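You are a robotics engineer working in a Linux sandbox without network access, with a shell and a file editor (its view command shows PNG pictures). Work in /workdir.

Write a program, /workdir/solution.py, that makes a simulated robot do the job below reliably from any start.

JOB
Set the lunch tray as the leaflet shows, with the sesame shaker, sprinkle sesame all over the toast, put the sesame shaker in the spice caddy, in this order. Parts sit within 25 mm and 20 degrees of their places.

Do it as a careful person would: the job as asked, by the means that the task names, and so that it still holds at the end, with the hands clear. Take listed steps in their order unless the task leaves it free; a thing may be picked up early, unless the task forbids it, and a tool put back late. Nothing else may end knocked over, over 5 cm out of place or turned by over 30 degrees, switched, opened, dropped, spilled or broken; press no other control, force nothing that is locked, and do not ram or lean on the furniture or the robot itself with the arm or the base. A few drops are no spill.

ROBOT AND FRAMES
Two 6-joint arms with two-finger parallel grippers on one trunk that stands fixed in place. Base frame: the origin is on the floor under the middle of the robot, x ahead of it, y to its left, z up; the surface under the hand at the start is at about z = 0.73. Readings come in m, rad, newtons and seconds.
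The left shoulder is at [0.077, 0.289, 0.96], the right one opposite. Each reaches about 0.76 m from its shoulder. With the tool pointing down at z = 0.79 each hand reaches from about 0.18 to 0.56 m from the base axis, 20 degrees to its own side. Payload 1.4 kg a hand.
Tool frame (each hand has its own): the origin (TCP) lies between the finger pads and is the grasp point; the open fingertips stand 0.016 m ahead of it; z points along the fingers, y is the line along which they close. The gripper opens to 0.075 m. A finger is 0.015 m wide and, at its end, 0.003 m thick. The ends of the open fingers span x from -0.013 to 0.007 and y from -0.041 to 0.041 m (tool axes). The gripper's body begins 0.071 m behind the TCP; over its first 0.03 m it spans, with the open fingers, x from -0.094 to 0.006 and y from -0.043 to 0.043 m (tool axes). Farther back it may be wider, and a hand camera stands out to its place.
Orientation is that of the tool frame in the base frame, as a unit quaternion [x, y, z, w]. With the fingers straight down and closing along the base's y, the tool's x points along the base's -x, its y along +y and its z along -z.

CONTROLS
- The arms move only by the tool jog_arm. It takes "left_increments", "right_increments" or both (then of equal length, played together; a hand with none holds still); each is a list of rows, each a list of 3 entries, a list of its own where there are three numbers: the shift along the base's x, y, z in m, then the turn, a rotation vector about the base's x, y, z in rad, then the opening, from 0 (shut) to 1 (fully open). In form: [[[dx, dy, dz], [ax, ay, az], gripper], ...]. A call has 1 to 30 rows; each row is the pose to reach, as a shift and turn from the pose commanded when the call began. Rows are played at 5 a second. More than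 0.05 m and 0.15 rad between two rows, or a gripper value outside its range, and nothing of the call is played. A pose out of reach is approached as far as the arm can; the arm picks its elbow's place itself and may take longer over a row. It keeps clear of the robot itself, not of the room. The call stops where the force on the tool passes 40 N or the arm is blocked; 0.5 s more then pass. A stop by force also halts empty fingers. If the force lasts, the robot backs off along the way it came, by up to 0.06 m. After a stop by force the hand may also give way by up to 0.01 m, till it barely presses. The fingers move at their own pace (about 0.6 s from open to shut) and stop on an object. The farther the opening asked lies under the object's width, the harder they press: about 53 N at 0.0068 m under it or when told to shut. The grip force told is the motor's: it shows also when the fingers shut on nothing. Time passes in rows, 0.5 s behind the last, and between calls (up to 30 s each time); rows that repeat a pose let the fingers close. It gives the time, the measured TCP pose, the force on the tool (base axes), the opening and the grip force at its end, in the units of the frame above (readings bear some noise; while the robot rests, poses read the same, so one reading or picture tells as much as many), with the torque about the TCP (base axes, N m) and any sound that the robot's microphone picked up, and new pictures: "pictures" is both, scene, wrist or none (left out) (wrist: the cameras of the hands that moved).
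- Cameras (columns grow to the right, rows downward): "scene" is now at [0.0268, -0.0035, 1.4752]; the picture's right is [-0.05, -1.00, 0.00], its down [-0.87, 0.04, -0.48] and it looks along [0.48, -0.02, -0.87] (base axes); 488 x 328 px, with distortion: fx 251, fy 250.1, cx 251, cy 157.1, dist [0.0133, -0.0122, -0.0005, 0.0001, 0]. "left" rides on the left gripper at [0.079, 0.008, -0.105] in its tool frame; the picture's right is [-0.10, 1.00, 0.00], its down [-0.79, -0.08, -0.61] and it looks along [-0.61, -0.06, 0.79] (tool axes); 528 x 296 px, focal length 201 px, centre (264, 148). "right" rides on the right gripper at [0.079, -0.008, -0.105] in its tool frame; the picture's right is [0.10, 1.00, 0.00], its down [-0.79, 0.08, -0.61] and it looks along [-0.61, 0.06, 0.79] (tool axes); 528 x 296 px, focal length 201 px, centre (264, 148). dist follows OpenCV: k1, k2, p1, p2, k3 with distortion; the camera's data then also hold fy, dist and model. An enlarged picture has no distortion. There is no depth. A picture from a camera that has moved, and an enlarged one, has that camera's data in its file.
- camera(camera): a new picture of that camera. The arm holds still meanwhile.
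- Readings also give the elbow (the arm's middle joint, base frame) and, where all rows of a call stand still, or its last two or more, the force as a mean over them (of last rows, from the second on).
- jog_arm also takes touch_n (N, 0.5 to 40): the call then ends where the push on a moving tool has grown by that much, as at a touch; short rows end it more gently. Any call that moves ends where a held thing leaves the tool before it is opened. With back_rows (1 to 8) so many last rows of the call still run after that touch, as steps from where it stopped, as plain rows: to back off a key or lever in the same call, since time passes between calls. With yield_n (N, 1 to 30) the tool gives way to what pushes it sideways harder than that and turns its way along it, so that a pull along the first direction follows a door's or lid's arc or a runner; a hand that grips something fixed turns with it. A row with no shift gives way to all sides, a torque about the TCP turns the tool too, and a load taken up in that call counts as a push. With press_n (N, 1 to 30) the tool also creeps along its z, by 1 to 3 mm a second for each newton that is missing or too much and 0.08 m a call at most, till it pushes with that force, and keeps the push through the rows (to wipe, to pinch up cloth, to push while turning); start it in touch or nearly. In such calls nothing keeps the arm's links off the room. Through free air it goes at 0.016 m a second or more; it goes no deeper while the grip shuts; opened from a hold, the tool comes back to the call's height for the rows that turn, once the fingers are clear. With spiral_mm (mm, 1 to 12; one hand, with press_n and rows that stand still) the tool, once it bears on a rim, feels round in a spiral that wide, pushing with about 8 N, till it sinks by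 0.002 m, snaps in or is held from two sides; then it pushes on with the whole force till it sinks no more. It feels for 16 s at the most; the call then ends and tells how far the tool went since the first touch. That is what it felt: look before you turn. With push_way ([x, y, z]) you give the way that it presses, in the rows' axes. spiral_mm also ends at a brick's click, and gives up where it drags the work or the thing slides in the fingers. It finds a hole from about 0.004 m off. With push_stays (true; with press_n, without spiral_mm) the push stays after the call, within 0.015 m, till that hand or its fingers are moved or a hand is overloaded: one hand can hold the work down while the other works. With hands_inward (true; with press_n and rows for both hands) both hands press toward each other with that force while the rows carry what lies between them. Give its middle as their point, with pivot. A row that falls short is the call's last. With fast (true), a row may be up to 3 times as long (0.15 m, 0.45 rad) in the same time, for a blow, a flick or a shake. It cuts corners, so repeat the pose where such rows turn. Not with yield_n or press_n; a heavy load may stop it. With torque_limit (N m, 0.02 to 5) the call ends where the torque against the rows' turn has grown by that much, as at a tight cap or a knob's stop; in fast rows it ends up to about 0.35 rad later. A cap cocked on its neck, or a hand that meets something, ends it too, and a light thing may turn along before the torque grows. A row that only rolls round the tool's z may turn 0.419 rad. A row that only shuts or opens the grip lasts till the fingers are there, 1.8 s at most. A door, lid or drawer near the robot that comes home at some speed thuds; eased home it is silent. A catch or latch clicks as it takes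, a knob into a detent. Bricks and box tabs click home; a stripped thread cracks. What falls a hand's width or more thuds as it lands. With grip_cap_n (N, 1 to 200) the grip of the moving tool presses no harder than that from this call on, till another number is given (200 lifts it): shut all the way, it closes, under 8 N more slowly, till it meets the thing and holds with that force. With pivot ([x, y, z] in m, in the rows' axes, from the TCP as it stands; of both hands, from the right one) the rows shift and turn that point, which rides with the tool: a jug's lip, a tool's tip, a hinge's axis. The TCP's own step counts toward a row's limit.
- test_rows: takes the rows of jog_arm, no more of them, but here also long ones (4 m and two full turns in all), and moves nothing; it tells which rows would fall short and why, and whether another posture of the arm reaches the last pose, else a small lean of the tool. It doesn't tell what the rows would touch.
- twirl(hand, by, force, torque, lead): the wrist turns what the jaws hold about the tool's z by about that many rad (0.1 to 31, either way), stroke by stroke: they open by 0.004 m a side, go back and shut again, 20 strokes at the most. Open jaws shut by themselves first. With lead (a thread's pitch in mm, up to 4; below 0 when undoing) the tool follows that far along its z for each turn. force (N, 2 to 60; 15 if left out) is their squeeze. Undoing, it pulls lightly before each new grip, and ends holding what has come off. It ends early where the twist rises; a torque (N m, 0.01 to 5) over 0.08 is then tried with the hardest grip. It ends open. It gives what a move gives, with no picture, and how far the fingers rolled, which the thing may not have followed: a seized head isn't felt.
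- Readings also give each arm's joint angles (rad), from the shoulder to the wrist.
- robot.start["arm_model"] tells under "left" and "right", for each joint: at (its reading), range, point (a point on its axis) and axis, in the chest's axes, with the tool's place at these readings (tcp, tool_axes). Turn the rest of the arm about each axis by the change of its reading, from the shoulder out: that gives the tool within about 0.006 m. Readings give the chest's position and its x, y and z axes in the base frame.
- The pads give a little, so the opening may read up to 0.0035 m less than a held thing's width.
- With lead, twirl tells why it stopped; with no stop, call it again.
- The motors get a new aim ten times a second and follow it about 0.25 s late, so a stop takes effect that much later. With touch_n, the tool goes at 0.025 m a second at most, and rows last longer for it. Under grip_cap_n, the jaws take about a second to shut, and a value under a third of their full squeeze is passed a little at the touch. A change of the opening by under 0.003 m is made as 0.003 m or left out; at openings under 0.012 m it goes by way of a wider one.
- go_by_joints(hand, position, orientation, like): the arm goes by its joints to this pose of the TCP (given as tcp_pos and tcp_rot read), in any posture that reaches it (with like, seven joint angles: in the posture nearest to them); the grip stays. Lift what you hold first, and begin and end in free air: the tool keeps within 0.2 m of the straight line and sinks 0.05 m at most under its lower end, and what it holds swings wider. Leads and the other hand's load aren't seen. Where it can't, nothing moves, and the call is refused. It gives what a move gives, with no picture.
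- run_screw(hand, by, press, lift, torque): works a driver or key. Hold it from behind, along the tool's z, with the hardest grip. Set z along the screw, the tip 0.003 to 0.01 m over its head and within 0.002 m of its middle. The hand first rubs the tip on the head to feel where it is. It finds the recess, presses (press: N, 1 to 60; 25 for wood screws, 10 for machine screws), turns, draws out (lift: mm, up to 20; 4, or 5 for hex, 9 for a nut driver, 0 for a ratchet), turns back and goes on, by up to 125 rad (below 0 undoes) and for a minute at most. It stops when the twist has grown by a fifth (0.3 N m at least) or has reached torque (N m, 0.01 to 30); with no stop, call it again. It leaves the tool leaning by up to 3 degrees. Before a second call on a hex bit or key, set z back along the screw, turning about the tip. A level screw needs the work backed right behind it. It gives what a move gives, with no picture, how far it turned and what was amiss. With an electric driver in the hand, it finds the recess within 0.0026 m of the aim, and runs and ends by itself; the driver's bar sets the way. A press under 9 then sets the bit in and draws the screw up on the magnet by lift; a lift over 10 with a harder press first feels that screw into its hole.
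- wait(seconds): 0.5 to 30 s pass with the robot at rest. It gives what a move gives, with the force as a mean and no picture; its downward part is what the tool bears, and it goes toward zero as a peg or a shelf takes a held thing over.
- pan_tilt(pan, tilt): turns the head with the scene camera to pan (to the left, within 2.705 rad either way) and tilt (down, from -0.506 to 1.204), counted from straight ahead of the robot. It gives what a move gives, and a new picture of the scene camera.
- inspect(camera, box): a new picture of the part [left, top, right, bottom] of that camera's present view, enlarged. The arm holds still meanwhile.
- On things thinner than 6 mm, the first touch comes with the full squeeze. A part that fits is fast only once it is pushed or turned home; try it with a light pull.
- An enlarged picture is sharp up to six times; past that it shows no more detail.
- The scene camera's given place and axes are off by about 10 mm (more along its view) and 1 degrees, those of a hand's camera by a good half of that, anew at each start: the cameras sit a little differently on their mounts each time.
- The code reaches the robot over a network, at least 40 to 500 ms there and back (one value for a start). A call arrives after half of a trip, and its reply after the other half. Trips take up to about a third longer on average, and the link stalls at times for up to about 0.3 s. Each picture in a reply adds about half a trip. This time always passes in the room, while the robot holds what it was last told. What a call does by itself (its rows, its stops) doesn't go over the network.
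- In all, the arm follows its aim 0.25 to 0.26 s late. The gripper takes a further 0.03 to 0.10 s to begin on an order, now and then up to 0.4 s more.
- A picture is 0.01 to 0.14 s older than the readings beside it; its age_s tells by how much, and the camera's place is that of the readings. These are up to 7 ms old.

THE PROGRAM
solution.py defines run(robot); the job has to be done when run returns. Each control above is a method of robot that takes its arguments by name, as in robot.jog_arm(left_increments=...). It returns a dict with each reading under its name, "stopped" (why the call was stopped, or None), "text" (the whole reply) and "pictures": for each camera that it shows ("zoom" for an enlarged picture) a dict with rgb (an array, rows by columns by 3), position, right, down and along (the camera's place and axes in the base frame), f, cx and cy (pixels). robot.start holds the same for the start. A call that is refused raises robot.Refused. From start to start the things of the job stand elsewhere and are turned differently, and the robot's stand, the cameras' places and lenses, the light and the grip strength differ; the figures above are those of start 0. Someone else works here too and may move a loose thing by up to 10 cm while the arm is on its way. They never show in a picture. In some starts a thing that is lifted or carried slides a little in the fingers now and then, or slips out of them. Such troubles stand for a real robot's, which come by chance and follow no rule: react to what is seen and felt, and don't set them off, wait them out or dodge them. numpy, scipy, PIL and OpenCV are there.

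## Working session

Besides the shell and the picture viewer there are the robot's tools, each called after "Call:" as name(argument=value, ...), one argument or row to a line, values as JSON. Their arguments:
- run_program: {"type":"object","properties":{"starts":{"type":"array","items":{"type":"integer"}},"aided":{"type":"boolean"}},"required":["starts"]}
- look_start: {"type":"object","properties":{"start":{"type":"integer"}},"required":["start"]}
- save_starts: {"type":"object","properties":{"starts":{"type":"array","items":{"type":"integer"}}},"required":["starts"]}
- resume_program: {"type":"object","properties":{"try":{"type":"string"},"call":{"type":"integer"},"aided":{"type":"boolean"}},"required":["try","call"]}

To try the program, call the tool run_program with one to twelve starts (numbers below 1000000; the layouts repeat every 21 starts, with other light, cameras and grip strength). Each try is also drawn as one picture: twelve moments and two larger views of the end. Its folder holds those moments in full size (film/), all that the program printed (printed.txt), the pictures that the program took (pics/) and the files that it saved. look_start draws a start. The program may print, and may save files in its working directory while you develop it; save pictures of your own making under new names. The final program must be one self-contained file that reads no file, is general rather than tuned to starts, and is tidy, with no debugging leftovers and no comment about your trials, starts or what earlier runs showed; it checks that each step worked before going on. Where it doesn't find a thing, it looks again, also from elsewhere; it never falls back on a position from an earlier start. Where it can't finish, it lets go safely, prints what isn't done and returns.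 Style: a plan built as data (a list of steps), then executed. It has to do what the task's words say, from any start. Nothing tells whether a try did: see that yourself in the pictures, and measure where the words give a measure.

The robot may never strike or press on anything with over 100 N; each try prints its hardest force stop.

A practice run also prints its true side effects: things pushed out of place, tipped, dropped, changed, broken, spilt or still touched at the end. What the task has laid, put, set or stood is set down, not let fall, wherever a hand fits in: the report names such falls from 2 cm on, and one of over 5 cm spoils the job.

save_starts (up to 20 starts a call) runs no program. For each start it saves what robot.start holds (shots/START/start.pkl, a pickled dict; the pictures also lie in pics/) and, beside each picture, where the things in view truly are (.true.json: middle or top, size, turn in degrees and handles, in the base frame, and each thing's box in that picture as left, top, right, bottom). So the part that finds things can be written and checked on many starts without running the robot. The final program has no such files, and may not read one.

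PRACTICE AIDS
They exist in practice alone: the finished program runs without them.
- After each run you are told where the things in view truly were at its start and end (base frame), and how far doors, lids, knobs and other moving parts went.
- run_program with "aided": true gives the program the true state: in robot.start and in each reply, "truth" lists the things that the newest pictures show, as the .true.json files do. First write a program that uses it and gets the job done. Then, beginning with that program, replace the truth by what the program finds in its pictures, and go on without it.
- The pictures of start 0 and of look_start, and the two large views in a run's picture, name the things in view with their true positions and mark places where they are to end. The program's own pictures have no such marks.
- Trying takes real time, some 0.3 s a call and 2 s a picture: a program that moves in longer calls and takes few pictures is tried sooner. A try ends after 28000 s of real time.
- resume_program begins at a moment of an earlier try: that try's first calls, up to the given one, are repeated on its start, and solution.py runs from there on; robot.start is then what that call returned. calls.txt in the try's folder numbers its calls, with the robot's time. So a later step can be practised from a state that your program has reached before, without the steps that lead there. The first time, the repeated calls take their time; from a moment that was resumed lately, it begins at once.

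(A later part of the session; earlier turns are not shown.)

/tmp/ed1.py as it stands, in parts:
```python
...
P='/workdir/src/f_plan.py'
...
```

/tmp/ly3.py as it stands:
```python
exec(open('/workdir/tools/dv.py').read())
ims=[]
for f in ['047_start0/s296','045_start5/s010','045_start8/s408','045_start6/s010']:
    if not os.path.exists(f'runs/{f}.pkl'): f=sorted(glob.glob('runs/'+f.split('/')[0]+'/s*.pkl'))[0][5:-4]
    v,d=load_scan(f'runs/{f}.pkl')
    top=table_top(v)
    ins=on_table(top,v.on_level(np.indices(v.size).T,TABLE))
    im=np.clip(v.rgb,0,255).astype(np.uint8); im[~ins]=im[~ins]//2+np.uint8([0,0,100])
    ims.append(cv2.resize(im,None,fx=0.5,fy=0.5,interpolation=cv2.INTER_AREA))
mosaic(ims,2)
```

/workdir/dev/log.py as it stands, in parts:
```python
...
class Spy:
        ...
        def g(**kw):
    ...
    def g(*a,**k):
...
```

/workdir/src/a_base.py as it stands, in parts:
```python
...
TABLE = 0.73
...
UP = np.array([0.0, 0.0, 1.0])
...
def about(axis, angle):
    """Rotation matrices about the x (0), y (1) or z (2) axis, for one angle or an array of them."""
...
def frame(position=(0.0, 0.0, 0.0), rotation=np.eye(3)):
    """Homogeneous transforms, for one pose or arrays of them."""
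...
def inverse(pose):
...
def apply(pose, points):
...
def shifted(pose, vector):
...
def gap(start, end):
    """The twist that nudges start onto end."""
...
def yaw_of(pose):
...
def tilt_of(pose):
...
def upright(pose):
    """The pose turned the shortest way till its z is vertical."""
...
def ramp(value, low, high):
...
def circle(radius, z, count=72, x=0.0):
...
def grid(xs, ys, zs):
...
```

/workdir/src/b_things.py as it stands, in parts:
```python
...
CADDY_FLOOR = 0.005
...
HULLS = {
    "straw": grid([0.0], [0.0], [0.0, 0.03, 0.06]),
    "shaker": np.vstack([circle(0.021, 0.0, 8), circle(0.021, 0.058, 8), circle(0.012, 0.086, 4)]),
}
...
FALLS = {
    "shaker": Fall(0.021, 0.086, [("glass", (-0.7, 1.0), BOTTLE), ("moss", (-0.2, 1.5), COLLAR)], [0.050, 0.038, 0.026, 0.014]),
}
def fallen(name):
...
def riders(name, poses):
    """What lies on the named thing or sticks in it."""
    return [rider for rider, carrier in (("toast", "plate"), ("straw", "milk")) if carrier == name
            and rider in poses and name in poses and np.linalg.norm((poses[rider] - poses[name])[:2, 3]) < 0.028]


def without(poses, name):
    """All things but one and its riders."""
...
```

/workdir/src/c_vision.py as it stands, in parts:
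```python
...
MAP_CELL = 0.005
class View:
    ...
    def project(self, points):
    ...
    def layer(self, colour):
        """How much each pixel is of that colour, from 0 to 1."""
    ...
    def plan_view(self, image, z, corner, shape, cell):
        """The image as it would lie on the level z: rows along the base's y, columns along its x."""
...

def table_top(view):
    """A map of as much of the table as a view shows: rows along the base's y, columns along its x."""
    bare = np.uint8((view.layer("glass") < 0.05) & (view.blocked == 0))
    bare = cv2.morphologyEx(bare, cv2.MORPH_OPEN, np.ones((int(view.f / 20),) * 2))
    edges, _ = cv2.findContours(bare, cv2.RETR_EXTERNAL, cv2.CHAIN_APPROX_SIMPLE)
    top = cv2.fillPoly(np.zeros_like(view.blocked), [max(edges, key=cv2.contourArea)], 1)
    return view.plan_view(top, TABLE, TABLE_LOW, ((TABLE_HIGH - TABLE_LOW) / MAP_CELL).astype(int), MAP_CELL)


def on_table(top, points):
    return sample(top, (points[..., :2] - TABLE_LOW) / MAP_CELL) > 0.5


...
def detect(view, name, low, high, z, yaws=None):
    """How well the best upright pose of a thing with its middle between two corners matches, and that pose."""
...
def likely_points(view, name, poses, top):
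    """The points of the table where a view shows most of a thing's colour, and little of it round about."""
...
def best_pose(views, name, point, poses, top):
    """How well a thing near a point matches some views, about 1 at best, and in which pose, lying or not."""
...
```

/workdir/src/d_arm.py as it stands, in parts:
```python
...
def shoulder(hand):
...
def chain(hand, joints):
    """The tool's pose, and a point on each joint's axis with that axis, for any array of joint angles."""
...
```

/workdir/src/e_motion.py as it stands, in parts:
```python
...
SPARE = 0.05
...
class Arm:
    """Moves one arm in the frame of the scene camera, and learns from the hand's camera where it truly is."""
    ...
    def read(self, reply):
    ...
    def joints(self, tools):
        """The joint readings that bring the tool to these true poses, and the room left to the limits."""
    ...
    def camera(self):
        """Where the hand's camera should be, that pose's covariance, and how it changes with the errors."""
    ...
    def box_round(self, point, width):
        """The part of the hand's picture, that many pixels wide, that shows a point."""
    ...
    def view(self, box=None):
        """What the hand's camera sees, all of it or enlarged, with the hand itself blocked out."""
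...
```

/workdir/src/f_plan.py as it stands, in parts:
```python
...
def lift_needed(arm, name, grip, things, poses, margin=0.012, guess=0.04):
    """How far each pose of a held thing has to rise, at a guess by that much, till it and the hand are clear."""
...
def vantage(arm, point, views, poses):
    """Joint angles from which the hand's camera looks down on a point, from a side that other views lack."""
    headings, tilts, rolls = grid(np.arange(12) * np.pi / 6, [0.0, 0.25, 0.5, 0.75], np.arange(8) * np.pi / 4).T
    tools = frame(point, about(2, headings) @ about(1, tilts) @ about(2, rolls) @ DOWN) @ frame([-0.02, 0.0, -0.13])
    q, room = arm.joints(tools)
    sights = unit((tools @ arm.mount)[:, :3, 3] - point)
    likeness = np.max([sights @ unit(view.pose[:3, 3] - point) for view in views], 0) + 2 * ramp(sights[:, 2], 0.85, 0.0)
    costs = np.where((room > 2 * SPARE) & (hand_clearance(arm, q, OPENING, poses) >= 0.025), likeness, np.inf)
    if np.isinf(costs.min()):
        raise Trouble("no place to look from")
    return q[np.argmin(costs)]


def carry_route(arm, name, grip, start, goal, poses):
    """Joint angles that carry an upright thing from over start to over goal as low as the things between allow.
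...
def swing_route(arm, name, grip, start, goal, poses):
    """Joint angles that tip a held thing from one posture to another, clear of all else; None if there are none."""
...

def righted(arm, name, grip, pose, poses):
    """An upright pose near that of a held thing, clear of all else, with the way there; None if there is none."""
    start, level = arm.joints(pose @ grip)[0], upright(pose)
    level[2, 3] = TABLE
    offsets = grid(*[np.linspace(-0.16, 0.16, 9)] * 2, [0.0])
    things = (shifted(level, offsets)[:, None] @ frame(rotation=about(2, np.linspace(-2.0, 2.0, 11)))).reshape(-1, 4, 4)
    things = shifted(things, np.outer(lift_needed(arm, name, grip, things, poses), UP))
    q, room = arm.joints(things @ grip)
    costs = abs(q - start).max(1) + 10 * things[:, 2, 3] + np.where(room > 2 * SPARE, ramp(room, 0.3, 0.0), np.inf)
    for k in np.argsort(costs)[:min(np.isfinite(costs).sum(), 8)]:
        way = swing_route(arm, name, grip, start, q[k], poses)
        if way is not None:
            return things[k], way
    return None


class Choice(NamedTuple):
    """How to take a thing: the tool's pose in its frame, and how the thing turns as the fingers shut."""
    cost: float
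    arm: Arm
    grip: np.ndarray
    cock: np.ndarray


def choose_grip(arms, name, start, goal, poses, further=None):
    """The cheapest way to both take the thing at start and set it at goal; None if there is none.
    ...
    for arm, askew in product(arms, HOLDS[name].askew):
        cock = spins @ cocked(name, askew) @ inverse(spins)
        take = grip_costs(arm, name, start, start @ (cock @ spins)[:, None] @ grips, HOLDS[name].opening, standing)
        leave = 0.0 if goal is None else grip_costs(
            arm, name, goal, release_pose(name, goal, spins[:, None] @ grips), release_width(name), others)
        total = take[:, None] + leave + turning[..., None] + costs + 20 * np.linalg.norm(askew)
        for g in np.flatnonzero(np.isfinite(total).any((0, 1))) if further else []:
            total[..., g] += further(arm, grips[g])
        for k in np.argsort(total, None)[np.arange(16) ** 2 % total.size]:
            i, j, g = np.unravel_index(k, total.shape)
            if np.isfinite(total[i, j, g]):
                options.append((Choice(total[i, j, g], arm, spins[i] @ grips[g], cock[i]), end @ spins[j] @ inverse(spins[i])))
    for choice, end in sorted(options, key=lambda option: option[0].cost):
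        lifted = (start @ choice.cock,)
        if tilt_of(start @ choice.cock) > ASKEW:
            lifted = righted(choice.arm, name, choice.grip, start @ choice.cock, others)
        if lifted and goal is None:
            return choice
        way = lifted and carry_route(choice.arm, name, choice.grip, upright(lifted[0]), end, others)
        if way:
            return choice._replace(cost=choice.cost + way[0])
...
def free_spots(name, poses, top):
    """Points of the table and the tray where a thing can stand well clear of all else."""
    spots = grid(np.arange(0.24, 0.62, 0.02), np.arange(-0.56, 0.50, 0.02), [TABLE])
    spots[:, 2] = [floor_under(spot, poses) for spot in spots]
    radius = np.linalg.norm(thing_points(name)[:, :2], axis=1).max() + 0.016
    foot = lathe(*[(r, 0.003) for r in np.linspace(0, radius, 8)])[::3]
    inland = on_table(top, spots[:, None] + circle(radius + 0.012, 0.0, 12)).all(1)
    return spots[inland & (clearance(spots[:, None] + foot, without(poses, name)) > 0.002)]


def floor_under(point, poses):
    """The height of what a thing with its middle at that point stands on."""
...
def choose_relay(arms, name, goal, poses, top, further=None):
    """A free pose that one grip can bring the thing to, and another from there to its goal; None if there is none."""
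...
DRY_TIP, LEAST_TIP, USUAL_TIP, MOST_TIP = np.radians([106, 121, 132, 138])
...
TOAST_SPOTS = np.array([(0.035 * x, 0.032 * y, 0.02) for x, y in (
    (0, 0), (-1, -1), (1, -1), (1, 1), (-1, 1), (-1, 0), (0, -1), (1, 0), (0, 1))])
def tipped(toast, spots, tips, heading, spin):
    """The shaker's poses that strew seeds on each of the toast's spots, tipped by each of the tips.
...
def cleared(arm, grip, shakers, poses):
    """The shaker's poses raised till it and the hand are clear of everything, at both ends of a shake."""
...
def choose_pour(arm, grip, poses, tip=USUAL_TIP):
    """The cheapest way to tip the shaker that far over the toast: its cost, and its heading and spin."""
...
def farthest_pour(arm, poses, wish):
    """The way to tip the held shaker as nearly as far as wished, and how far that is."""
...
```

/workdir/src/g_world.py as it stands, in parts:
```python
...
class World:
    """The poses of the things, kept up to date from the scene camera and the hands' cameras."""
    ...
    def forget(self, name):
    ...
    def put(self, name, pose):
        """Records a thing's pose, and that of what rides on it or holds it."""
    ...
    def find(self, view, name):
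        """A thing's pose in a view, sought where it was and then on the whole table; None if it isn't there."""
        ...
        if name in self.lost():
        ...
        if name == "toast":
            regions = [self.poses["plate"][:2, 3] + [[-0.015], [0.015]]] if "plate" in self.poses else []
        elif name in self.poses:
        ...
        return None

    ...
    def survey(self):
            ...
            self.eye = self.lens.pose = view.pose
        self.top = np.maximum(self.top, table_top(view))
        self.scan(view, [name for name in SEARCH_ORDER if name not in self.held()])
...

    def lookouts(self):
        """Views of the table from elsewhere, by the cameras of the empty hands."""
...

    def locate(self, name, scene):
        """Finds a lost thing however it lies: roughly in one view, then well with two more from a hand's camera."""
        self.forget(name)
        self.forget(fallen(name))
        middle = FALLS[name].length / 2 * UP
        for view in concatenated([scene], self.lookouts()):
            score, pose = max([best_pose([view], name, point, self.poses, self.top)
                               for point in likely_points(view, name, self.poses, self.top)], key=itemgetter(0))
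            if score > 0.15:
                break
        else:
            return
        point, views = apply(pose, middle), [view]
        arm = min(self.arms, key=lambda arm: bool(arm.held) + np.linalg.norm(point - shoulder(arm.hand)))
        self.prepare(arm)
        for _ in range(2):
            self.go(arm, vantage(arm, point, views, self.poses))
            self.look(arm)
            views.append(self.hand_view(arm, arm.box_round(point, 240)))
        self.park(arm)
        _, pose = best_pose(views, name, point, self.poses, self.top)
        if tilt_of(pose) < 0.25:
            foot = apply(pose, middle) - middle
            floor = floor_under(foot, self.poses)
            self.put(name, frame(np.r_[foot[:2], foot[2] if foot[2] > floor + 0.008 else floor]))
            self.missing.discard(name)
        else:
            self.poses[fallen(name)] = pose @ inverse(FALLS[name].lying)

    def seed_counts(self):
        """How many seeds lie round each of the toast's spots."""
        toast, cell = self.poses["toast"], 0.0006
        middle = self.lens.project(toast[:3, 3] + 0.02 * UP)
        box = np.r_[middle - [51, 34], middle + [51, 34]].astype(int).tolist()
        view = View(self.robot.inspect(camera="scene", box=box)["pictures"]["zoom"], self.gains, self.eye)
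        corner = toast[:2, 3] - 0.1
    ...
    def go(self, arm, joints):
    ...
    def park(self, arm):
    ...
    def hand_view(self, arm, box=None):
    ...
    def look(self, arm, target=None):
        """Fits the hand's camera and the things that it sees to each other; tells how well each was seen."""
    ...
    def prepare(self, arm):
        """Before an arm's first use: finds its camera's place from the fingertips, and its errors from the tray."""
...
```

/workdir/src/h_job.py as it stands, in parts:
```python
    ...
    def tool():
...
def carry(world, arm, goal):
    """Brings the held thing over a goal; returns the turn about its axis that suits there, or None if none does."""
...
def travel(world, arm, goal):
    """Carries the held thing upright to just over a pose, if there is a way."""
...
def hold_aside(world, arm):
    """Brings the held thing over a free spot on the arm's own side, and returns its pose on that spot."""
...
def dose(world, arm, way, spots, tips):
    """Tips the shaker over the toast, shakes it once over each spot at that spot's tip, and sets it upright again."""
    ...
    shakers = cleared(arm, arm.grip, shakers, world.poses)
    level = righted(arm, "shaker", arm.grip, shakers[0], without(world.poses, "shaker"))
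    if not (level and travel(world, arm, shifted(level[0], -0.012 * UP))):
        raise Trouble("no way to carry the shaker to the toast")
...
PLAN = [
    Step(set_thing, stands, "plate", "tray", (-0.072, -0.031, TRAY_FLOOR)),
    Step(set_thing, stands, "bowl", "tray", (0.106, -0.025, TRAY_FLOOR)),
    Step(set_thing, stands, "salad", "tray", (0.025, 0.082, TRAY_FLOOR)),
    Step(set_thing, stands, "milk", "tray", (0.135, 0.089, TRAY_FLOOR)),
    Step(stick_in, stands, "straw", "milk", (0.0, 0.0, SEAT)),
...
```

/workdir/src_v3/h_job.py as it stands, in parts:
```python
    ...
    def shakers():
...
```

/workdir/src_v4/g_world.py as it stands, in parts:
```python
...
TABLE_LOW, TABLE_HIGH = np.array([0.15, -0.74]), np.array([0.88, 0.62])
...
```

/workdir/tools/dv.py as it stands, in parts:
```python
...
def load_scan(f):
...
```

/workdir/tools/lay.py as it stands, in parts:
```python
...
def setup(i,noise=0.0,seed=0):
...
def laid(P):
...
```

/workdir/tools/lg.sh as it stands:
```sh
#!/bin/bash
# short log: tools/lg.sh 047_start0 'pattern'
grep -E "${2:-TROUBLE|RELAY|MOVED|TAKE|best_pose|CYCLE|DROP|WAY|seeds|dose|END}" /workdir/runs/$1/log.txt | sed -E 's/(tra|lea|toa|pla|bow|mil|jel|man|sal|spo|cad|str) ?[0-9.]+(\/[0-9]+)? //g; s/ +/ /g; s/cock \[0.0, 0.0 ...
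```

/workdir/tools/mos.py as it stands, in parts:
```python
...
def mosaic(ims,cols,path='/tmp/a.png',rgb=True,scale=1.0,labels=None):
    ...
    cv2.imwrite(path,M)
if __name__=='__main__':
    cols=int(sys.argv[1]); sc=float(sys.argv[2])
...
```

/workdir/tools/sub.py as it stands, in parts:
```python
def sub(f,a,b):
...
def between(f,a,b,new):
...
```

View /tmp/a.png

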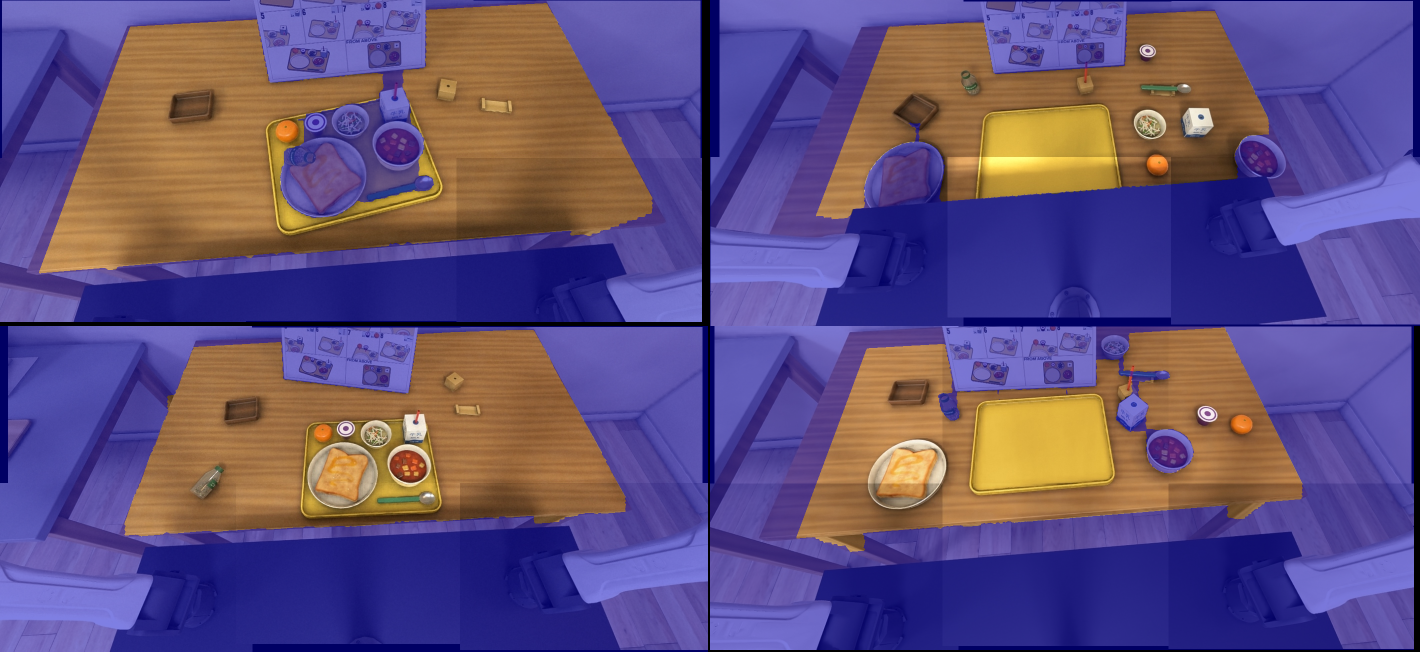

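```bash
cd /workdir; python3 - <<'E'
exec(open('tools/sub.py').read())
between('c_vision.py','def table_top(view):','def on_table(top, points):','''def table_top(view, known):
    """The known map of the table with what a view adds to it: rows along the base's y, columns along its x."""
    bare = np.uint8((view.layer("glass") < 0.05) & (view.blocked == 0))
    bare = cv2.morphologyEx(bare, cv2.MORPH_OPEN, np.ones((int(view.f / 20),) * 2))
    edges, _ = cv2.findContours(bare, cv2.RETR_EXTERNAL, cv2.CHAIN_APPROX_SIMPLE)
    wood = cv2.fillPoly(np.zeros_like(bare), [max(edges, key=cv2.contourArea)], 1)
    plan = view.plan_view(wood, TABLE, TABLE_LOW, ((TABLE_HIGH - TABLE_LOW) / MAP_CELL).astype(int), MAP_CELL)
    inland = cv2.dilate(cv2.erode(plan, np.ones((21, 21))), np.ones((17, 17)))  # without the legs and the edge
    top = np.maximum(inland, known).astype(np.float32)
    return cv2.fillConvexPoly(top, cv2.convexHull(cv2.findNonZero(top)), 1) if top.any() else top


''')
sub('g_world.py','self.top = np.maximum(self.top, table_top(view))','self.top = table_top(view, self.top)')
sub('f_plan.py','circle(radius + 0.012, 0.0, 12)','circle(radius + 0.002, 0.0, 12)')
E
cat tools/sub.py; grep -n "def on_table" -B3 -A3 src/c_vision.py
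sed -i 's/top=table_top(v)/top=table_top(v,0.0)/' /tmp/ly3.py; python3 /tmp/ly3.py; tools/lg.sh 047_start0 'best_pose 3' 200
```

```text
def sub(f,a,b):
    f=f if f[0]=='/' else '/workdir/'+('' if '/' in f else 'src/')+f; s=open(f).read(); assert s.count(a)>=1,(f,a); open(f,'w').write(s.replace(a,b))
def between(f,a,b,new):
    f=f if f[0]=='/' else '/workdir/'+('' if '/' in f else 'src/')+f; s=open(f).read(); i=s.index(a); j=s.index(b,i+1) if b else len(s); open(f,'w').write(s[:i]+new+s[j:])
125-    return cv2.fillConvexPoly(top, cv2.convexHull(cv2.findNonZero(top)), 1) if top.any() else top
126-
127-
128:def on_table(top, points):
129-    return sample(top, (points[..., :2] - TABLE_LOW) / MAP_CELL) > 0.5
130-
131-
[54] best_pose 3 0.54 [407.1 147.1 762.7] tilt 106 head -46 TRUE [0.428, 0.16, 0.763] z0 0.729 tilt 100 yaw 22.0
[99] best_pose 3 0.91 [372.2 232.1 752.1] tilt 89 head 89 TRUE [0.396, 0.242, 0.751] z0 0.722 tilt 90 yaw 180.0
[150] best_pose 3 0.64 [299.9 437. 774.2] tilt 1 head 160 TRUE [0.321, 0.446, 0.773] z0 0.73 tilt 0 yaw -136.0
[218] best_pose 3 0.90 [347.2 241.2 752. ] tilt 89 head 87 TRUE [0.37, 0.251, 0.751] z0 0.723 tilt 90 yaw -3.0
[262] best_pose 3 0.59 [301.3 444.6 774.4] tilt 2 head 113 TRUE [0.323, 0.455, 0.773] z0 0.73 tilt 0 yaw -76.0
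[416] best_pose 3 -0.04 [ 773.3 -658.1 801.1] tilt 27 head 128 TRUE [0.405, 0.105, 0.784] z0 0.734 tilt 49 yaw 165.0
```

View /tmp/a.png

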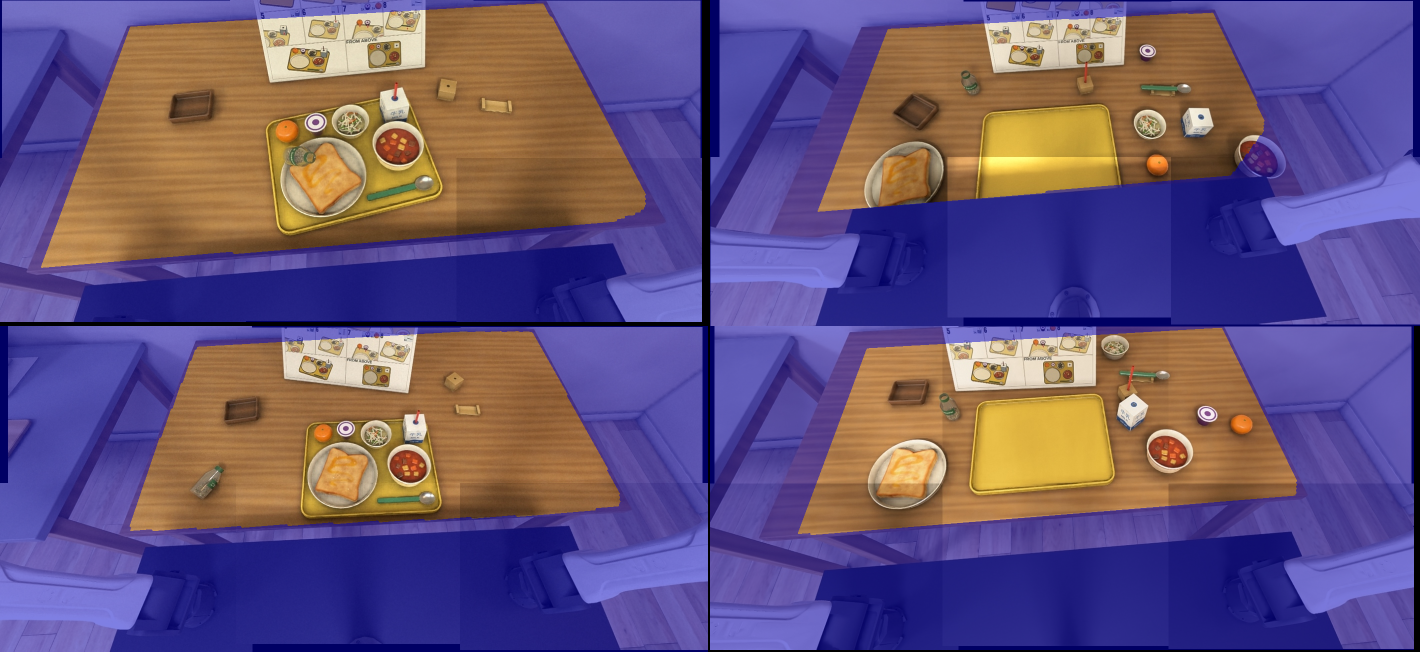

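```bash
cd /workdir; python3 - <<'E'
exec(open('tools/sub.py').read())
between('g_world.py','    def locate(self, name, scene):','    def seed_counts(self):','''    def locate(self, name, scene):
        """Finds a lost thing however it lies: roughly in one view, then well with two more from a hand's camera."""
        self.forget(name)
        self.forget(fallen(name))
        middle = FALLS[name].length / 2 * UP
        for view in concatenated([scene], self.lookouts()):
            score, pose = max([best_pose([view], name, point, self.poses, self.top)
                               for point in likely_points(view, name, self.poses, self.top)], key=itemgetter(0))
            if score > 0.08:
                point = apply(pose, middle)
                score, pose = best_pose(self.close_views(point, [view]), name, point, self.poses, self.top)
                if score > 0.15:
                    break
        else:
            return
        if tilt_of(pose) < 0.25:
            foot = apply(pose, middle) - middle
            floor = floor_under(foot, self.poses)
            self.put(name, frame(np.r_[foot[:2], foot[2] if foot[2] > floor + 0.008 else floor]))
            self.missing.discard(name)
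        else:
            self.poses[fallen(name)] = pose @ inverse(FALLS[name].lying)

    def close_views(self, point, views):
        """The views of a point and two more, from other sides, by the nearer hand's camera."""
        arm = min(self.arms, key=lambda arm: bool(arm.held) + np.linalg.norm(point - shoulder(arm.hand)))
        self.prepare(arm)
        for _ in range(2):
            self.go(arm, vantage(arm, point, views, self.poses))
            self.look(arm)
            views = [*views, self.hand_view(arm, arm.box_round(point, 240))]
        self.park(arm)
        return views

''')
sub('f_plan.py','frame([-0.02, 0.0, -0.13])','frame([-0.008, 0.0, -0.13])')
sub('g_world.py','[[-0.015], [0.015]]','[[-0.025], [0.025]]')
sub('b_things.py','''    return [rider for rider, carrier in (("toast", "plate"), ("straw", "milk")) if carrier == name
            and rider in poses and name in poses and np.linalg.norm((poses[rider] - poses[name])[:2, 3]) < 0.028]''','''    return [rider for rider, carrier, within in (("toast", "plate", 0.05), ("straw", "milk", 0.028)) if carrier == name
            and rider in poses and name in poses and np.linalg.norm((poses[rider] - poses[name])[:2, 3]) < within]''')
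E
cat > /tmp/ly.py <<'E'
exec(open('/workdir/tools/dv.py').read())
ims=[]
for f in ['045_start8/s408','045_start5/s607','040_start1/s456','045_start5/s379','047_start0/s296','045_start5/s010']:
    v,d=load_scan(f'runs/{f}.pkl'); n='sesame shaker'; t=d['truth'][n]; P={k:x for k,x in d['poses'].items() if k!='shaker'}
    top=0.0
    for x in sorted(glob.glob('runs/'+f.split('/')[0]+'/s*.pkl'))[:6]: top=table_top(load_scan(x)[0],top)
    if 'plate' in P: sc,P['toast']=detect(v,'toast',*(P['plate'][:2,3]+[[-0.025],[0.025]]),P['plate'][2,3]); print('toast',round(sc,2),(P['toast']-P['plate'])[:2,3])
    t0=time.time(); res=[best_pose([v],'shaker',p,P,top) for p in likely_points(v,'shaker',P,top)]
    sc,pose=max(res,key=lambda r:r[0]); print(f,[round(float(r[0]),2) for r in res],apply(pose,[0,0,0.043]),'tilt %.0f'%np.degrees(tilt_of(pose)),t['centre'],t['tilt'],'%.1fs'%(time.time()-t0))
    u=v.project(np.array(t['centre'])); im=cv2.resize(cv2.getRectSubPix(np.clip(v.rgb,0,255).astype(np.uint8),(160,140),tuple(u)),None,fx=2,fy=2,interpolation=cv2.INTER_CUBIC)
    for _,_,pts in FALLS['shaker'].looks:
        h=cv2.convexHull(np.int32((v.project(apply(pose,pts))-u+[80,70])*2)); cv2.polylines(im,[h],True,(0,255,255),1)
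    ims.append(im)
mosaic(ims,3)
E
python3 /tmp/ly.py; sed -n 1,400p runs/047_start0/log.txt | grep -n "refused" -B12 | cut -c1-200
```

```text
toast 0.78 [0. 0.]
045_start8/s408 [1.27, 0.1, 0.11] [0.339 0.387 0.751] tilt 90 [0.342, 0.4, 0.751] 90 2.3s
toast 0.59 [0.003 0.   ]
045_start5/s607 [0.43, -0.0, -0.04] [0.351 0.001 0.776] tilt 48 [0.344, -0.003, 0.759] 111 2.7s
toast 0.73 [0. 0.]
040_start1/s456 [0.57, 0.01, -0.37] [0.412 0.156 0.778] tilt 23 [0.389, 0.157, 0.774] 64 2.6s
toast 0.59 [0.003 0.   ]
045_start5/s379 [0.78, 0.01, -0.0] [0.541 0.273 0.776] tilt 7 [0.518, 0.268, 0.773] 0 3.0s
toast 0.71 [-0.005 -0.003]
047_start0/s296 [0.15, -0.01, -0.02] [0.387 0.108 0.778] tilt 27 [0.405, 0.105, 0.784] 49 3.5s
toast 0.62 [ 0.    -0.003]
045_start5/s010 [0.78, 0.02, -0.09] [0.54  0.273 0.776] tilt 8 [0.518, 0.268, 0.773] 0 2.6s
65-[141] best_pose 1 0.01 [ 751.3 -681.2  773.9] tilt 50 head -89 TRUE [0.321, 0.446, 0.773] z0 0.73 tilt 0 yaw -136.0
66-[144] look l None d [0 0 0 3 1 0] tra 0.86/21 pla 0.90/31 bow 0.23/13 sal 0.40/5 spo 0.75/24 cad 0.84/55 | 
67-[147] look l None d [ 1 -1  0 -4 -1 -4] tra 0.96/26 man 1.00/24 | 
68-[150] best_pose 3 0.64 [299.9 437.  774.2] tilt 1 head 160 TRUE [0.321, 0.446, 0.773] z0 0.73 tilt 0 yaw -136.0
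69-[156] sticks_out True
70-[156] scan missing  tra0.76 lea0.97 pla0.95 toa0.79 bow0.68 mil0.78 jel0.88 man0.98 sal0.92 spo0.99 sha0.61 cad0.88
71-[156] CYCLE 0 missing set() TRUE [0.321, 0.446, 0.773] z0 0.73 tilt 0 yaw -136.0
72-[156] TAKE shaker left tilt 52 at [-0.7  0.7 54. ] cock [0.0, 0.0, 0.0] cost 4.2 cpu 30
73-[158] look l shaker d [ 0  0  0 -4 -1  1] tra 1.00/14 cad 0.86/21 sha 0.44/16 | shaker pos [300.2 435.1 730. ] tilt 0.0 TRUE [0.321, 0.446, 0.773] z0 0.73 tilt 0 yaw -136.0
74-[160] look l shaker d [ 0  0  0  0 -1  0] cad 0.88/16 sha 0.56/18 | shaker pos [299.5 436.3 730. ] tilt 0.0 TRUE [0.321, 0.446, 0.773] z0 0.73 tilt 0 yaw -136.0
75-[165]   fingers 0.000 width 0.0413 grip 25.6 F [-0.4  0.4  0. ]
76-[169] look l None d [ 0  0  0  0  0 -1] cad 0.69/16 sha 0.85/27 | shaker pos [301.6 438.9 743.7] tilt 0.5 TRUE [0.324, 0.448, 0.786] z0 0.743 tilt 0 yaw -136.0
77:[169] TROUBLE a move was refused: row 4 steps farther than a row can; nothing moved
```

View /tmp/a.png

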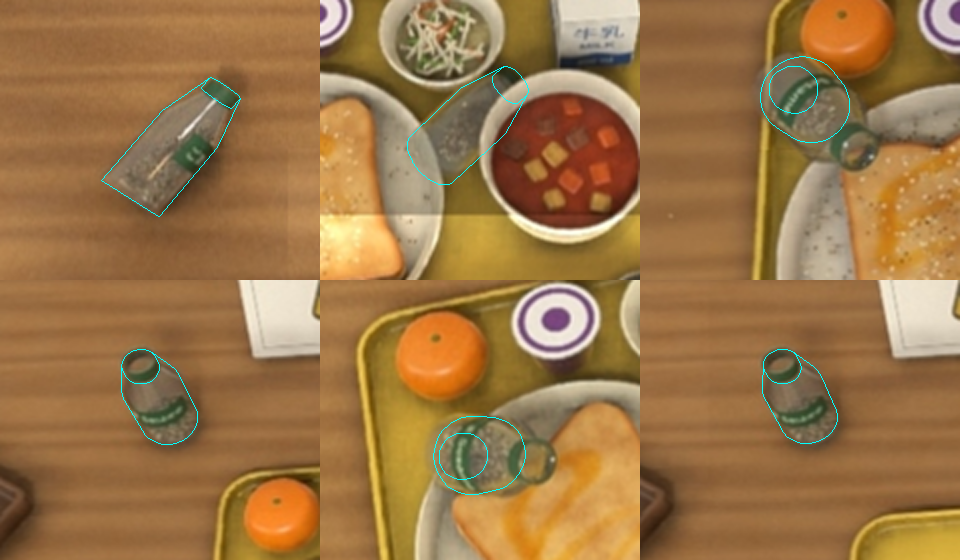

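```bash
cd /workdir; cat /tmp/pour.py; cat tools/lay.py; cat tools/plan.py
```

```text
exec(open('/workdir/tools/lay.py').read())
for i in map(int,sys.argv[1:]):
    P,arms=setup(i,1.0,i); P=laid(P); 
    if i==5:
        for k in ['tray','toast']+[x.thing for x in PLAN[:7]+PLAN[8:9]]: P[k]=shifted(P[k],[0.04,0,0])
    c=choose_grip(arms,'shaker',P['shaker'],P['caddy']@frame(CADDY_FLOOR*UP),P,lambda a,g: choose_pour(a,g,P)[0])
    if not c: print(i,'NONE'); continue
    cost,way=choose_pour(c.arm,c.grip,P)
    sh=cleared(c.arm,c.grip,tipped(P['toast'],TOAST_SPOTS[1:5],[np.radians(128)]*4,*way),P)
    q,room=c.arm.joints(np.vstack([sh,sh@SHAKE])@c.grip)
    print(i,c.arm.hand,'%.1f tilt %.0f'%(c.cost,180-np.degrees(tilt_of(c.grip))),'way',np.degrees(way),'mouth',((apply(sh,[MOUTH])[:,0,2]-0.754)*1000).round(),'room %.2f'%room.min(),'q6',q[:,5].round(2)[[0,2]],flush=True)
exec(open('/workdir/tools/dv.py').read())
import json
class R: pass
def layout(i):
    T={}
    for k in (i,105+i,126+i):
      for f in glob.glob(f'/workdir/shots/{k}/pics/*.true.json'):
        j=json.load(open(f)); j=j if isinstance(j,list) else j.get('things',j)
        for t in j: T[t['name']]=t
    if i<10: T.update(pickle.load(open(f'/workdir/runs/007_start{i}/survey.pkl','rb'))['T'])
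    return T
def setup(i,noise=0.0,seed=0):
    T=layout(i); P=true_poses(T); r=R(); r.start=pickle.load(open(f'/workdir/shots/{i}/start.pkl','rb'))
    arms=[Arm(r,h) for h in SIDE]; rng=np.random.default_rng(seed)
    for a in arms: a.errors=noise*rng.normal(size=24)*np.r_[[0.0057]*3,[0.009]*3,ERROR_SPREAD[6:18],np.zeros(6)]
    y=yaw_of(P['tray']); y=y if abs(wrap(y+np.radians(125)))<np.pi/2 else y+np.pi
    P['tray']=frame(P['tray'][:3,3],about(2,y)); P['robot']=frame([0,0,TABLE])
    P['toast']=P['plate']@frame(rotation=about(2,np.pi/2))
    P['rest']=P['spoon']; P['holder']=P['straw']
    if 'caddy' not in P: P['caddy']=frame([0.55,0.40,TABLE],about(2,-np.pi/2))
    if 'shaker' not in P: P['shaker']=shifted(P['caddy'],[0,-0.12,0])
    P['caddy'][2,3]=TABLE
    t=T.get('school lunch leaflet')
    P['leaflet']=frame([t['centre'][0]-0.095,t['centre'][1],TABLE],about(2,np.radians(t['yaw']))) if t else pickle.load(open('/workdir/dev/leaflets.pkl','rb'))[i]
    return P,arms
def laid(P):
    P=dict(P)
    for s in PLAN[:7]+PLAN[8:9]: P[s.thing]=P[s.anchor]@frame(s.place)
    P['toast']=P['plate']@frame(rotation=about(2,0.4))
    return P
exec(open('/workdir/tools/lay.py').read())
noise=float(os.environ.get('NOISE',0)); seed=int(os.environ.get('SEED',0)); only=os.environ.get('ONLY')
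for i in map(int,sys.argv[1:]):
    P,arms=setup(i,noise,seed+i); s=''
    for st in PLAN:
        n=st.thing; t0=time.time(); fur=None
        if st.act is slide_tray:
            w=R(); w.poses=P
            if not has_room(w,st):
                d=min(lack_of_room(w,st),0.04); s+=' SLIDE%.0f'%(d*1000)
                for k in ['tray','toast']+[x.thing for x in PLAN[:7]]: P[k]=shifted(P[k],[d,0,0])
        if st.act in (sprinkle,slide_tray): continue
        goal=P[st.anchor]@frame(st.place)
        if n=='shaker': fur=lambda a,g: choose_pour(a,g,P)[0]
        if n=='straw': fur=sight_cost
        if not only or n in only:
            c=choose_grip(arms,n,P[n],goal,P,fur)
            if c is None:
                r=choose_relay(arms,n,goal,P,fur) if n!='straw' else None
                s+=' %s:%s'%(n[:3],'NONE' if r is None else 'REL(%.2f,%.2f)'%tuple(r[:2,3]))
            else: s+=' %s:%s%.1f/%d%s'%(n[:3],c.arm.hand[0],c.cost,180-np.degrees(tilt_of(c.grip)),'*' if np.linalg.norm(rotvec(c.cock[:3,:3]))>0.01 else '')
            if time.time()-t0>8: s+='[%ds]'%(time.time()-t0)
        if n=='plate': P['toast']=goal@frame(rotation=about(2,0.4*i))
        P[n]=goal
    print(i,s,flush=True)
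```

```bash
cd /workdir; cat > tools/kin.py <<'E'
exec(open('/workdir/tools/lay.py').read())
# kinematic dry run of the shaker stage
def _play(self,joints,rests=2,**o):
    start=chain(self.hand,self.q)[0]; last=start
    for q in joints:
        t=chain(self.hand,q)[0]; g=gap(last,t); last=t
        k=3 if o.get('fast') else 1
        if np.linalg.norm(g[:3])>0.046*k or np.linalg.norm(g[3:])>0.12*k: print('   BIG ROW',g)
    self.q=np.array(joints[-1])
Arm.play=_play
def _look(w,arm,target=None):
    if arm.held: w.put(arm.held,arm.tool@inverse(arm.grip))
World.look=_look
def world_for(i,seed):
    P,arms=setup(i,1.0,seed); P=laid(P)
    if i==5:
        for k in ['tray','toast']+[x.thing for x in PLAN[:7]+PLAN[8:9]]: P[k]=shifted(P[k],[0.04,0,0])
    w=World.__new__(World); w.arms=arms; w.poses=P; w.missing=set(); w.taken={'straw','spoon'}; w.top=np.ones((272,146),np.float32)
    w.top[:, :int((P['tray'][0,3]-0.16-0.15)/0.005)]=0
    return w
def grab(w,c):
    a=c.arm; a.held,a.grip='shaker',c.grip; a.q=a.joints(shifted(w.poses['shaker'],0.012*UP)@c.grip)[0]; return a
if __name__=='__main__':
  for i in map(int,sys.argv[1:]):
    w=world_for(i,i+int(os.environ.get('SEED',0))); P=w.poses; s=''
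    cad=P['caddy']@frame(CADDY_FLOOR*UP); fur=lambda a,g: choose_pour(a,g,w.poses)[0]
    for rnd in range(2):
        c=choose_grip(w.arms,'shaker',w.poses['shaker'],cad,w.poses,fur)
        if not c:
            r=choose_relay(w.arms,'shaker',cad,w.poses,w.top,fur); s+=' relay'
            if r is None: s+=' NONE'; break
            w.poses['shaker']=r; c=choose_grip(w.arms,'shaker',r,cad,w.poses,fur)
        a=grab(w,c); s+=' |%s%.0f'%(a.hand[0],180-np.degrees(tilt_of(c.grip)))
        try:
            p=hold_aside(w,a); s+=' aside(%.2f %.2f)'%tuple(p[:2,3])
            for spots,tip in (([0,1,2,3,4],121),([5,6,7,8],130),([3],136),([1,2],126)):
                tips=np.radians(tip+np.arange(len(spots))*1.2); way,most=farthest_pour(a,w.poses,tips[-1])
                try: dose(w,a,way,np.array(spots),np.minimum(tips,most)); s+=' ok%.0f'%np.degrees(most)
                except Trouble as t: s+=' FAIL'
                p=hold_aside(w,a)
            q=a.q; s+=' cad' if carry(w,a,cad) is not None else ' NOCAD'
        except Trouble as t: s+=' TROUBLE %s'%t; break
        a.held=None; w.poses['shaker']=p
    print(i,s,flush=True)
E
(timeout 560 python3 tools/kin.py 0 1 2 3 4 5 6 7 8 9 > /tmp/k1.txt 2>&1 &) ; timeout 560 python3 tools/kin.py 10 11 12 13 14 15 16 17 18 19 > /tmp/k2.txt 2>&1; sleep 15; cat /tmp/k1.txt /tmp/k2.txt
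```

```text
0  |l56 aside(0.30 0.44) ok126 ok134 ok136 ok127 cad |l52 aside(0.30 0.44) ok126 ok134 ok136 ok127 NOCAD
1  |l56 aside(0.30 0.44) ok126 ok134 ok136 ok127 cad |l52 aside(0.30 0.44) ok126 ok134 ok133 ok127 cad
2  |l56 aside(0.30 0.44) ok126 ok134 ok136 ok127 cad |l52 aside(0.30 0.44) FAIL FAIL FAIL FAIL cad
3  |l52 aside(0.30 0.44) FAIL FAIL FAIL FAIL cad |l52 aside(0.30 0.44) FAIL FAIL FAIL FAIL cad
4  |l56 aside(0.30 0.44) ok126 ok134 ok134 ok127 cad |l52 aside(0.30 0.44) ok126 ok134 ok135 ok127 cad
5  |l56 aside(0.30 0.44) ok126 ok134 ok136 ok127 cad |l56 aside(0.30 0.44) ok126 ok134 ok136 ok127 cad
6  |l56 aside(0.36 0.44) ok126 ok134 ok134 ok127 cad |l56 aside(0.36 0.44) ok126 ok134 ok135 ok127 cad
7  |l56 aside(0.30 0.44) ok126 ok134 ok135 ok127 cad |l52 aside(0.30 0.44) ok126 ok134 ok134 ok127 cad
8  |l56 aside(0.30 0.44) ok126 ok134 ok136 ok127 cad |l56 aside(0.30 0.44) ok126 ok134 ok136 ok127 cad
9  relay |l52 aside(0.30 0.44) ok126 FAIL FAIL ok127 cad |l52 aside(0.30 0.44) ok126 FAIL FAIL ok127 cad
10  |l56 aside(0.30 0.44) ok126 ok134 ok135 ok127 cad |l56 aside(0.30 0.44) ok126 ok134 ok135 ok127 cad
11  |l52 aside(0.30 0.44) FAIL FAIL FAIL FAIL cad |l52 aside(0.30 0.44) FAIL FAIL FAIL FAIL cad
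12  |l56 aside(0.36 0.44) ok126 ok134 ok134 ok127 cad |l52 aside(0.36 0.44) ok126 ok134 ok136 ok127 cad
13  |l56 aside(0.30 0.44) ok126 ok134 ok136 ok127 cad |l52 aside(0.30 0.44) ok126 ok134 ok135 ok127 cad
14  |l47 aside(0.32 0.44) FAIL FAIL FAIL FAIL cad |l52 aside(0.32 0.44) FAIL FAIL FAIL FAIL cad
15  |l56 aside(0.30 0.44) ok126 ok134 ok136 ok127 cad |l52 aside(0.30 0.44) ok126 ok134 ok136 ok127 cad
16  |l56 aside(0.36 0.44) ok126 ok132 ok132 ok127 cad |l52 aside(0.36 0.44) ok126 ok134 ok136 ok127 cad
17  |l56 aside(0.32 0.44) ok126 ok133 ok133 ok127 cad |l52 aside(0.32 0.44) ok126 ok134 ok136 ok127 NOCAD
18  |l56 aside(0.32 0.44) ok126 ok134 ok135 ok127 cad |l52 aside(0.32 0.44) ok126 ok134 ok135 ok127 cad
19  |l56 aside(0.30 0.44) ok126 ok134 ok136 ok127 cad |l56 aside(0.30 0.44) ok126 ok134 ok136 ok127 cad
```

```bash
cd /workdir; cat > /tmp/k3.py <<'E'
__name__='x'
exec(open('/workdir/tools/kin.py').read())
for i in (3,11,14):
    w=world_for(i,i); cad=w.poses['caddy']@frame(CADDY_FLOOR*UP); fur=lambda a,g: choose_pour(a,g,w.poses)[0]
    c=choose_grip(w.arms,'shaker',w.poses['shaker'],cad,w.poses,fur); a=grab(w,c); p=hold_aside(w,a)
    tips=np.radians([121,122]); way,most=farthest_pour(a,w.poses,tips[-1])
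    sh=cleared(a,a.grip,tipped(w.poses['toast'],TOAST_SPOTS[[0,0,1]],[DRY_TIP,*tips],*way),w.poses)
    level=righted(a,'shaker',a.grip,sh[0],without(w.poses,'shaker'))
    print(i,'toast',w.poses['toast'][:3,3],'way',np.degrees(way),'q aside',a.q,'q pour',a.joints(sh[0]@a.grip))
    if level:
        print('  level',level[0][:3,3],'q',a.joints(level[0]@a.grip),'yaw',yaw_of(level[0]),'aside yaw',yaw_of(p))
        print('  ',a.joints(shifted(level[0],0.04*UP)@a.grip))
E
python3 /tmp/k3.py
```

```text
3 toast [0.497 0.1   0.734] way [90. 20.] q aside [-1.148  0.761  2.115  0.742  0.735  1.009] q pour (array([ 0.298,  0.711,  1.88 , -0.029,  0.746, -1.032]), np.float64(0.7112023140345508))
  level [ 0.377 -0.158  0.742] q (array([ 1.256,  1.176,  1.173,  0.632,  2.465, -1.782]), np.float64(0.2689859802885517)) yaw 0.7198621771937626 aside yaw -0.26174935794672743
   (array([ 1.256,  1.088,  1.176,  0.717,  2.465, -1.782]), np.float64(0.2686958157852577))
11 toast [0.487 0.077 0.734] way [ 80. 230.] q aside [-1.046  0.847  1.966  0.871  0.795  0.832] q pour (array([ 0.368,  0.804,  1.658,  0.203,  0.661, -1.193]), np.float64(0.6260422151226795))
  level [0.47  0.061 0.768] q (array([ 0.873,  1.155,  1.117,  1.043,  2.45 , -1.342]), np.float64(0.47774910628320844)) yaw -1.272664625997165 aside yaw 3.1241802320790097
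   (array([ 0.873,  1.077,  1.103,  1.136,  2.45 , -1.341]), np.float64(0.38526435958460636))
14 toast [0.502 0.006 0.734] way [130.  60.] q aside [-1.01   0.677  2.032  0.773  0.856  1.03 ] q pour (array([ 0.628,  0.752,  1.87 , -0.562,  1.551, -0.342]), np.float64(0.9737470105217596))
  level [0.524 0.091 0.768] q (array([ 0.732,  1.025,  1.253,  0.838,  2.418, -1.644]), np.float64(0.41541747478174895)) yaw 2.116125578789226 aside yaw 0.3665141515697778
   (array([ 0.733,  0.955,  1.217,  0.946,  2.418, -1.641]), np.float64(0.4175907361017446))
```

```bash
cd /workdir; python3 - <<'E'
exec(open('tools/sub.py').read())
between('f_plan.py','def righted(arm','class Choice','''def righted(arm, name, grip, pose, poses, source=None):
    """An upright pose near that of a held thing, clear of all else, with the way there; None if there is none.

    Where an upright pose is given as a source, the thing can be carried from that one to it.
    """
    start, level = arm.joints(pose @ grip)[0], upright(pose)
    level[2, 3] = TABLE
    shifts = grid(*[np.linspace(-0.16, 0.16, 9)] * 2, [0.0])
    things = (shifted(level, shifts)[:, None] @ frame(rotation=about(2, np.linspace(-2.8, 2.8, 15)))).reshape(-1, 4, 4)
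    things = shifted(things, np.outer(lift_needed(arm, name, grip, things, poses), UP))
    q, room = arm.joints(things @ grip)
    costs = abs(q - start).max(1) + 10 * things[:, 2, 3] + np.where(room > 2 * SPARE, ramp(room, 0.3, 0.0), np.inf)
    if source is not None:
        costs += 0.3 * abs(q - arm.joints(source @ grip)[0]).sum(1)
    for k in ever_sparser(costs):
        way = swing_route(arm, name, grip, start, q[k], poses)
        if way is not None and (source is None or carry_route(arm, name, grip, source, things[k], poses)):
            return things[k], way
    return None


def ever_sparser(costs, count=16):
    """The flat indices of the lowest finite cost and of ever more widely spaced higher ones."""
    ranks = np.arange(count) ** 2
    return np.argsort(costs, None)[ranks[ranks < np.isfinite(costs).sum()]]


''')
sub('f_plan.py','''        for k in np.argsort(total, None)[np.arange(16) ** 2 % total.size]:
            i, j, g = np.unravel_index(k, total.shape)
            if np.isfinite(total[i, j, g]):
                options.append((Choice(total[i, j, g], arm, spins[i] @ grips[g], cock[i]), end @ spins[j] @ inverse(spins[i])))
''','''        for i, j, g in zip(*np.unravel_index(ever_sparser(total), total.shape)):
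            options.append((Choice(total[i, j, g], arm, spins[i] @ grips[g], cock[i]), end @ spins[j] @ inverse(spins[i])))
''')
sub('h_job.py','''    level = righted(arm, "shaker", arm.grip, shakers[0], without(world.poses, "shaker"))
    if not (level and travel(world, arm, shifted(level[0], -0.012 * UP))):''','''    level = righted(arm, "shaker", arm.grip, shakers[0], without(world.poses, "shaker"), upright(world.poses["shaker"]))
    if not (level and travel(world, arm, shifted(level[0], -0.012 * UP))):''')
E
cat > /tmp/kk.sh <<'E'
cd /workdir; (timeout 560 python3 tools/kin.py 0 1 2 3 4 5 6 7 8 9 > /tmp/k1.txt 2>&1 &  timeout 560 python3 tools/kin.py 10 11 12 13 14 15 16 17 18 19 > /tmp/k2.txt 2>&1; wait); cat /tmp/k1.txt /tmp/k2.txt | sed 's/aside//g'
E
bash /tmp/kk.sh
```

```text
0  |l56 (0.30 0.44) ok126 ok134 ok136 ok127 cad |l52 (0.30 0.44) ok126 ok134 ok135 ok127 cad
1  |l56 (0.30 0.44) ok126 ok134 ok136 ok127 cad |l52 (0.30 0.44) ok126 ok134 ok133 ok127 cad
2  |l56 (0.30 0.44) ok126 ok134 ok136 ok127 cad |l52 (0.30 0.44) ok126 ok134 ok136 ok127 cad
3  |l52 (0.30 0.44) ok126 ok134 ok136 ok127 cad |l52 (0.30 0.44) ok126 ok134 ok136 ok127 cad
4  |l56 (0.30 0.44) ok126 ok134 ok134 ok127 cad |l52 (0.30 0.44) ok126 ok134 ok135 ok127 cad
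5  |l56 (0.30 0.44) ok126 ok134 ok136 ok127 cad |l56 (0.30 0.44) ok126 ok134 ok136 ok127 cad
6  |l56 (0.36 0.44) ok126 ok134 ok134 ok127 cad |l56 (0.36 0.44) ok126 ok134 ok134 ok127 cad
7  |l56 (0.30 0.44) ok126 ok134 ok135 ok127 cad |l52 (0.30 0.44) ok126 ok134 ok134 ok127 cad
8  |l56 (0.30 0.44) ok126 ok134 ok136 ok127 cad |l56 (0.30 0.44) ok126 ok134 ok136 ok127 cad
9  relay |l52 (0.30 0.44) ok126 ok134 ok136 ok127 cad |l52 (0.30 0.44) ok126 ok134 ok136 ok127 cad
10  |l56 (0.30 0.44) ok126 ok134 ok135 ok127 cad |l56 (0.30 0.44) ok126 ok134 ok133 ok127 cad
11  |l52 (0.30 0.44) ok126 ok134 ok136 ok127 cad |l52 (0.30 0.44) ok126 ok134 ok136 ok127 cad
12  |l56 (0.36 0.44) ok126 ok134 ok134 ok127 cad |l52 (0.36 0.44) ok126 ok134 ok136 ok127 cad
13  |l56 (0.30 0.44) ok126 ok134 ok136 ok127 cad |l52 (0.30 0.44) ok126 ok134 ok135 ok127 cad
14  |l47 (0.32 0.44) ok126 ok134 ok136 ok127 cad |l52 (0.32 0.44) ok126 ok134 ok136 ok127 cad
15  |l56 (0.30 0.44) ok126 ok134 ok136 ok127 cad |l52 (0.30 0.44) ok126 ok134 ok136 ok127 cad
16  |l56 (0.36 0.44) ok126 ok132 ok132 ok127 cad |l52 (0.36 0.44) ok126 ok134 ok136 ok127 cad
17  |l56 (0.32 0.44) ok126 ok133 ok133 ok127 cad |l52 (0.32 0.44) ok126 ok134 ok136 ok127 cad
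18  |l56 (0.32 0.44) ok126 ok134 ok135 ok127 cad |l52 (0.32 0.44) ok126 ok134 ok134 ok127 cad
19  |l56 (0.30 0.44) ok126 ok134 ok136 ok127 cad |l56 (0.30 0.44) ok126 ok134 ok136 ok127 cad
```

```bash
cd /workdir; python3 - <<'E'
exec(open('tools/sub.py').read())
sub('g_world.py','if other != "leaflet" or name not in FALLS], 0)','if other != "leaflet" or name not in HULLS], 0)')
E
rm -rf src_v5; cp -r src src_v5; tools/build.sh dev/log.py
```

```text
2191 solution.py
Traceback (most recent call last):
  File "<stdin>", line 2, in <module>
  File "<string>", line 2, in sub
AssertionError: ('/workdir/src/g_world.py', 'if other != "leaflet" or name not in FALLS], 0)')
```

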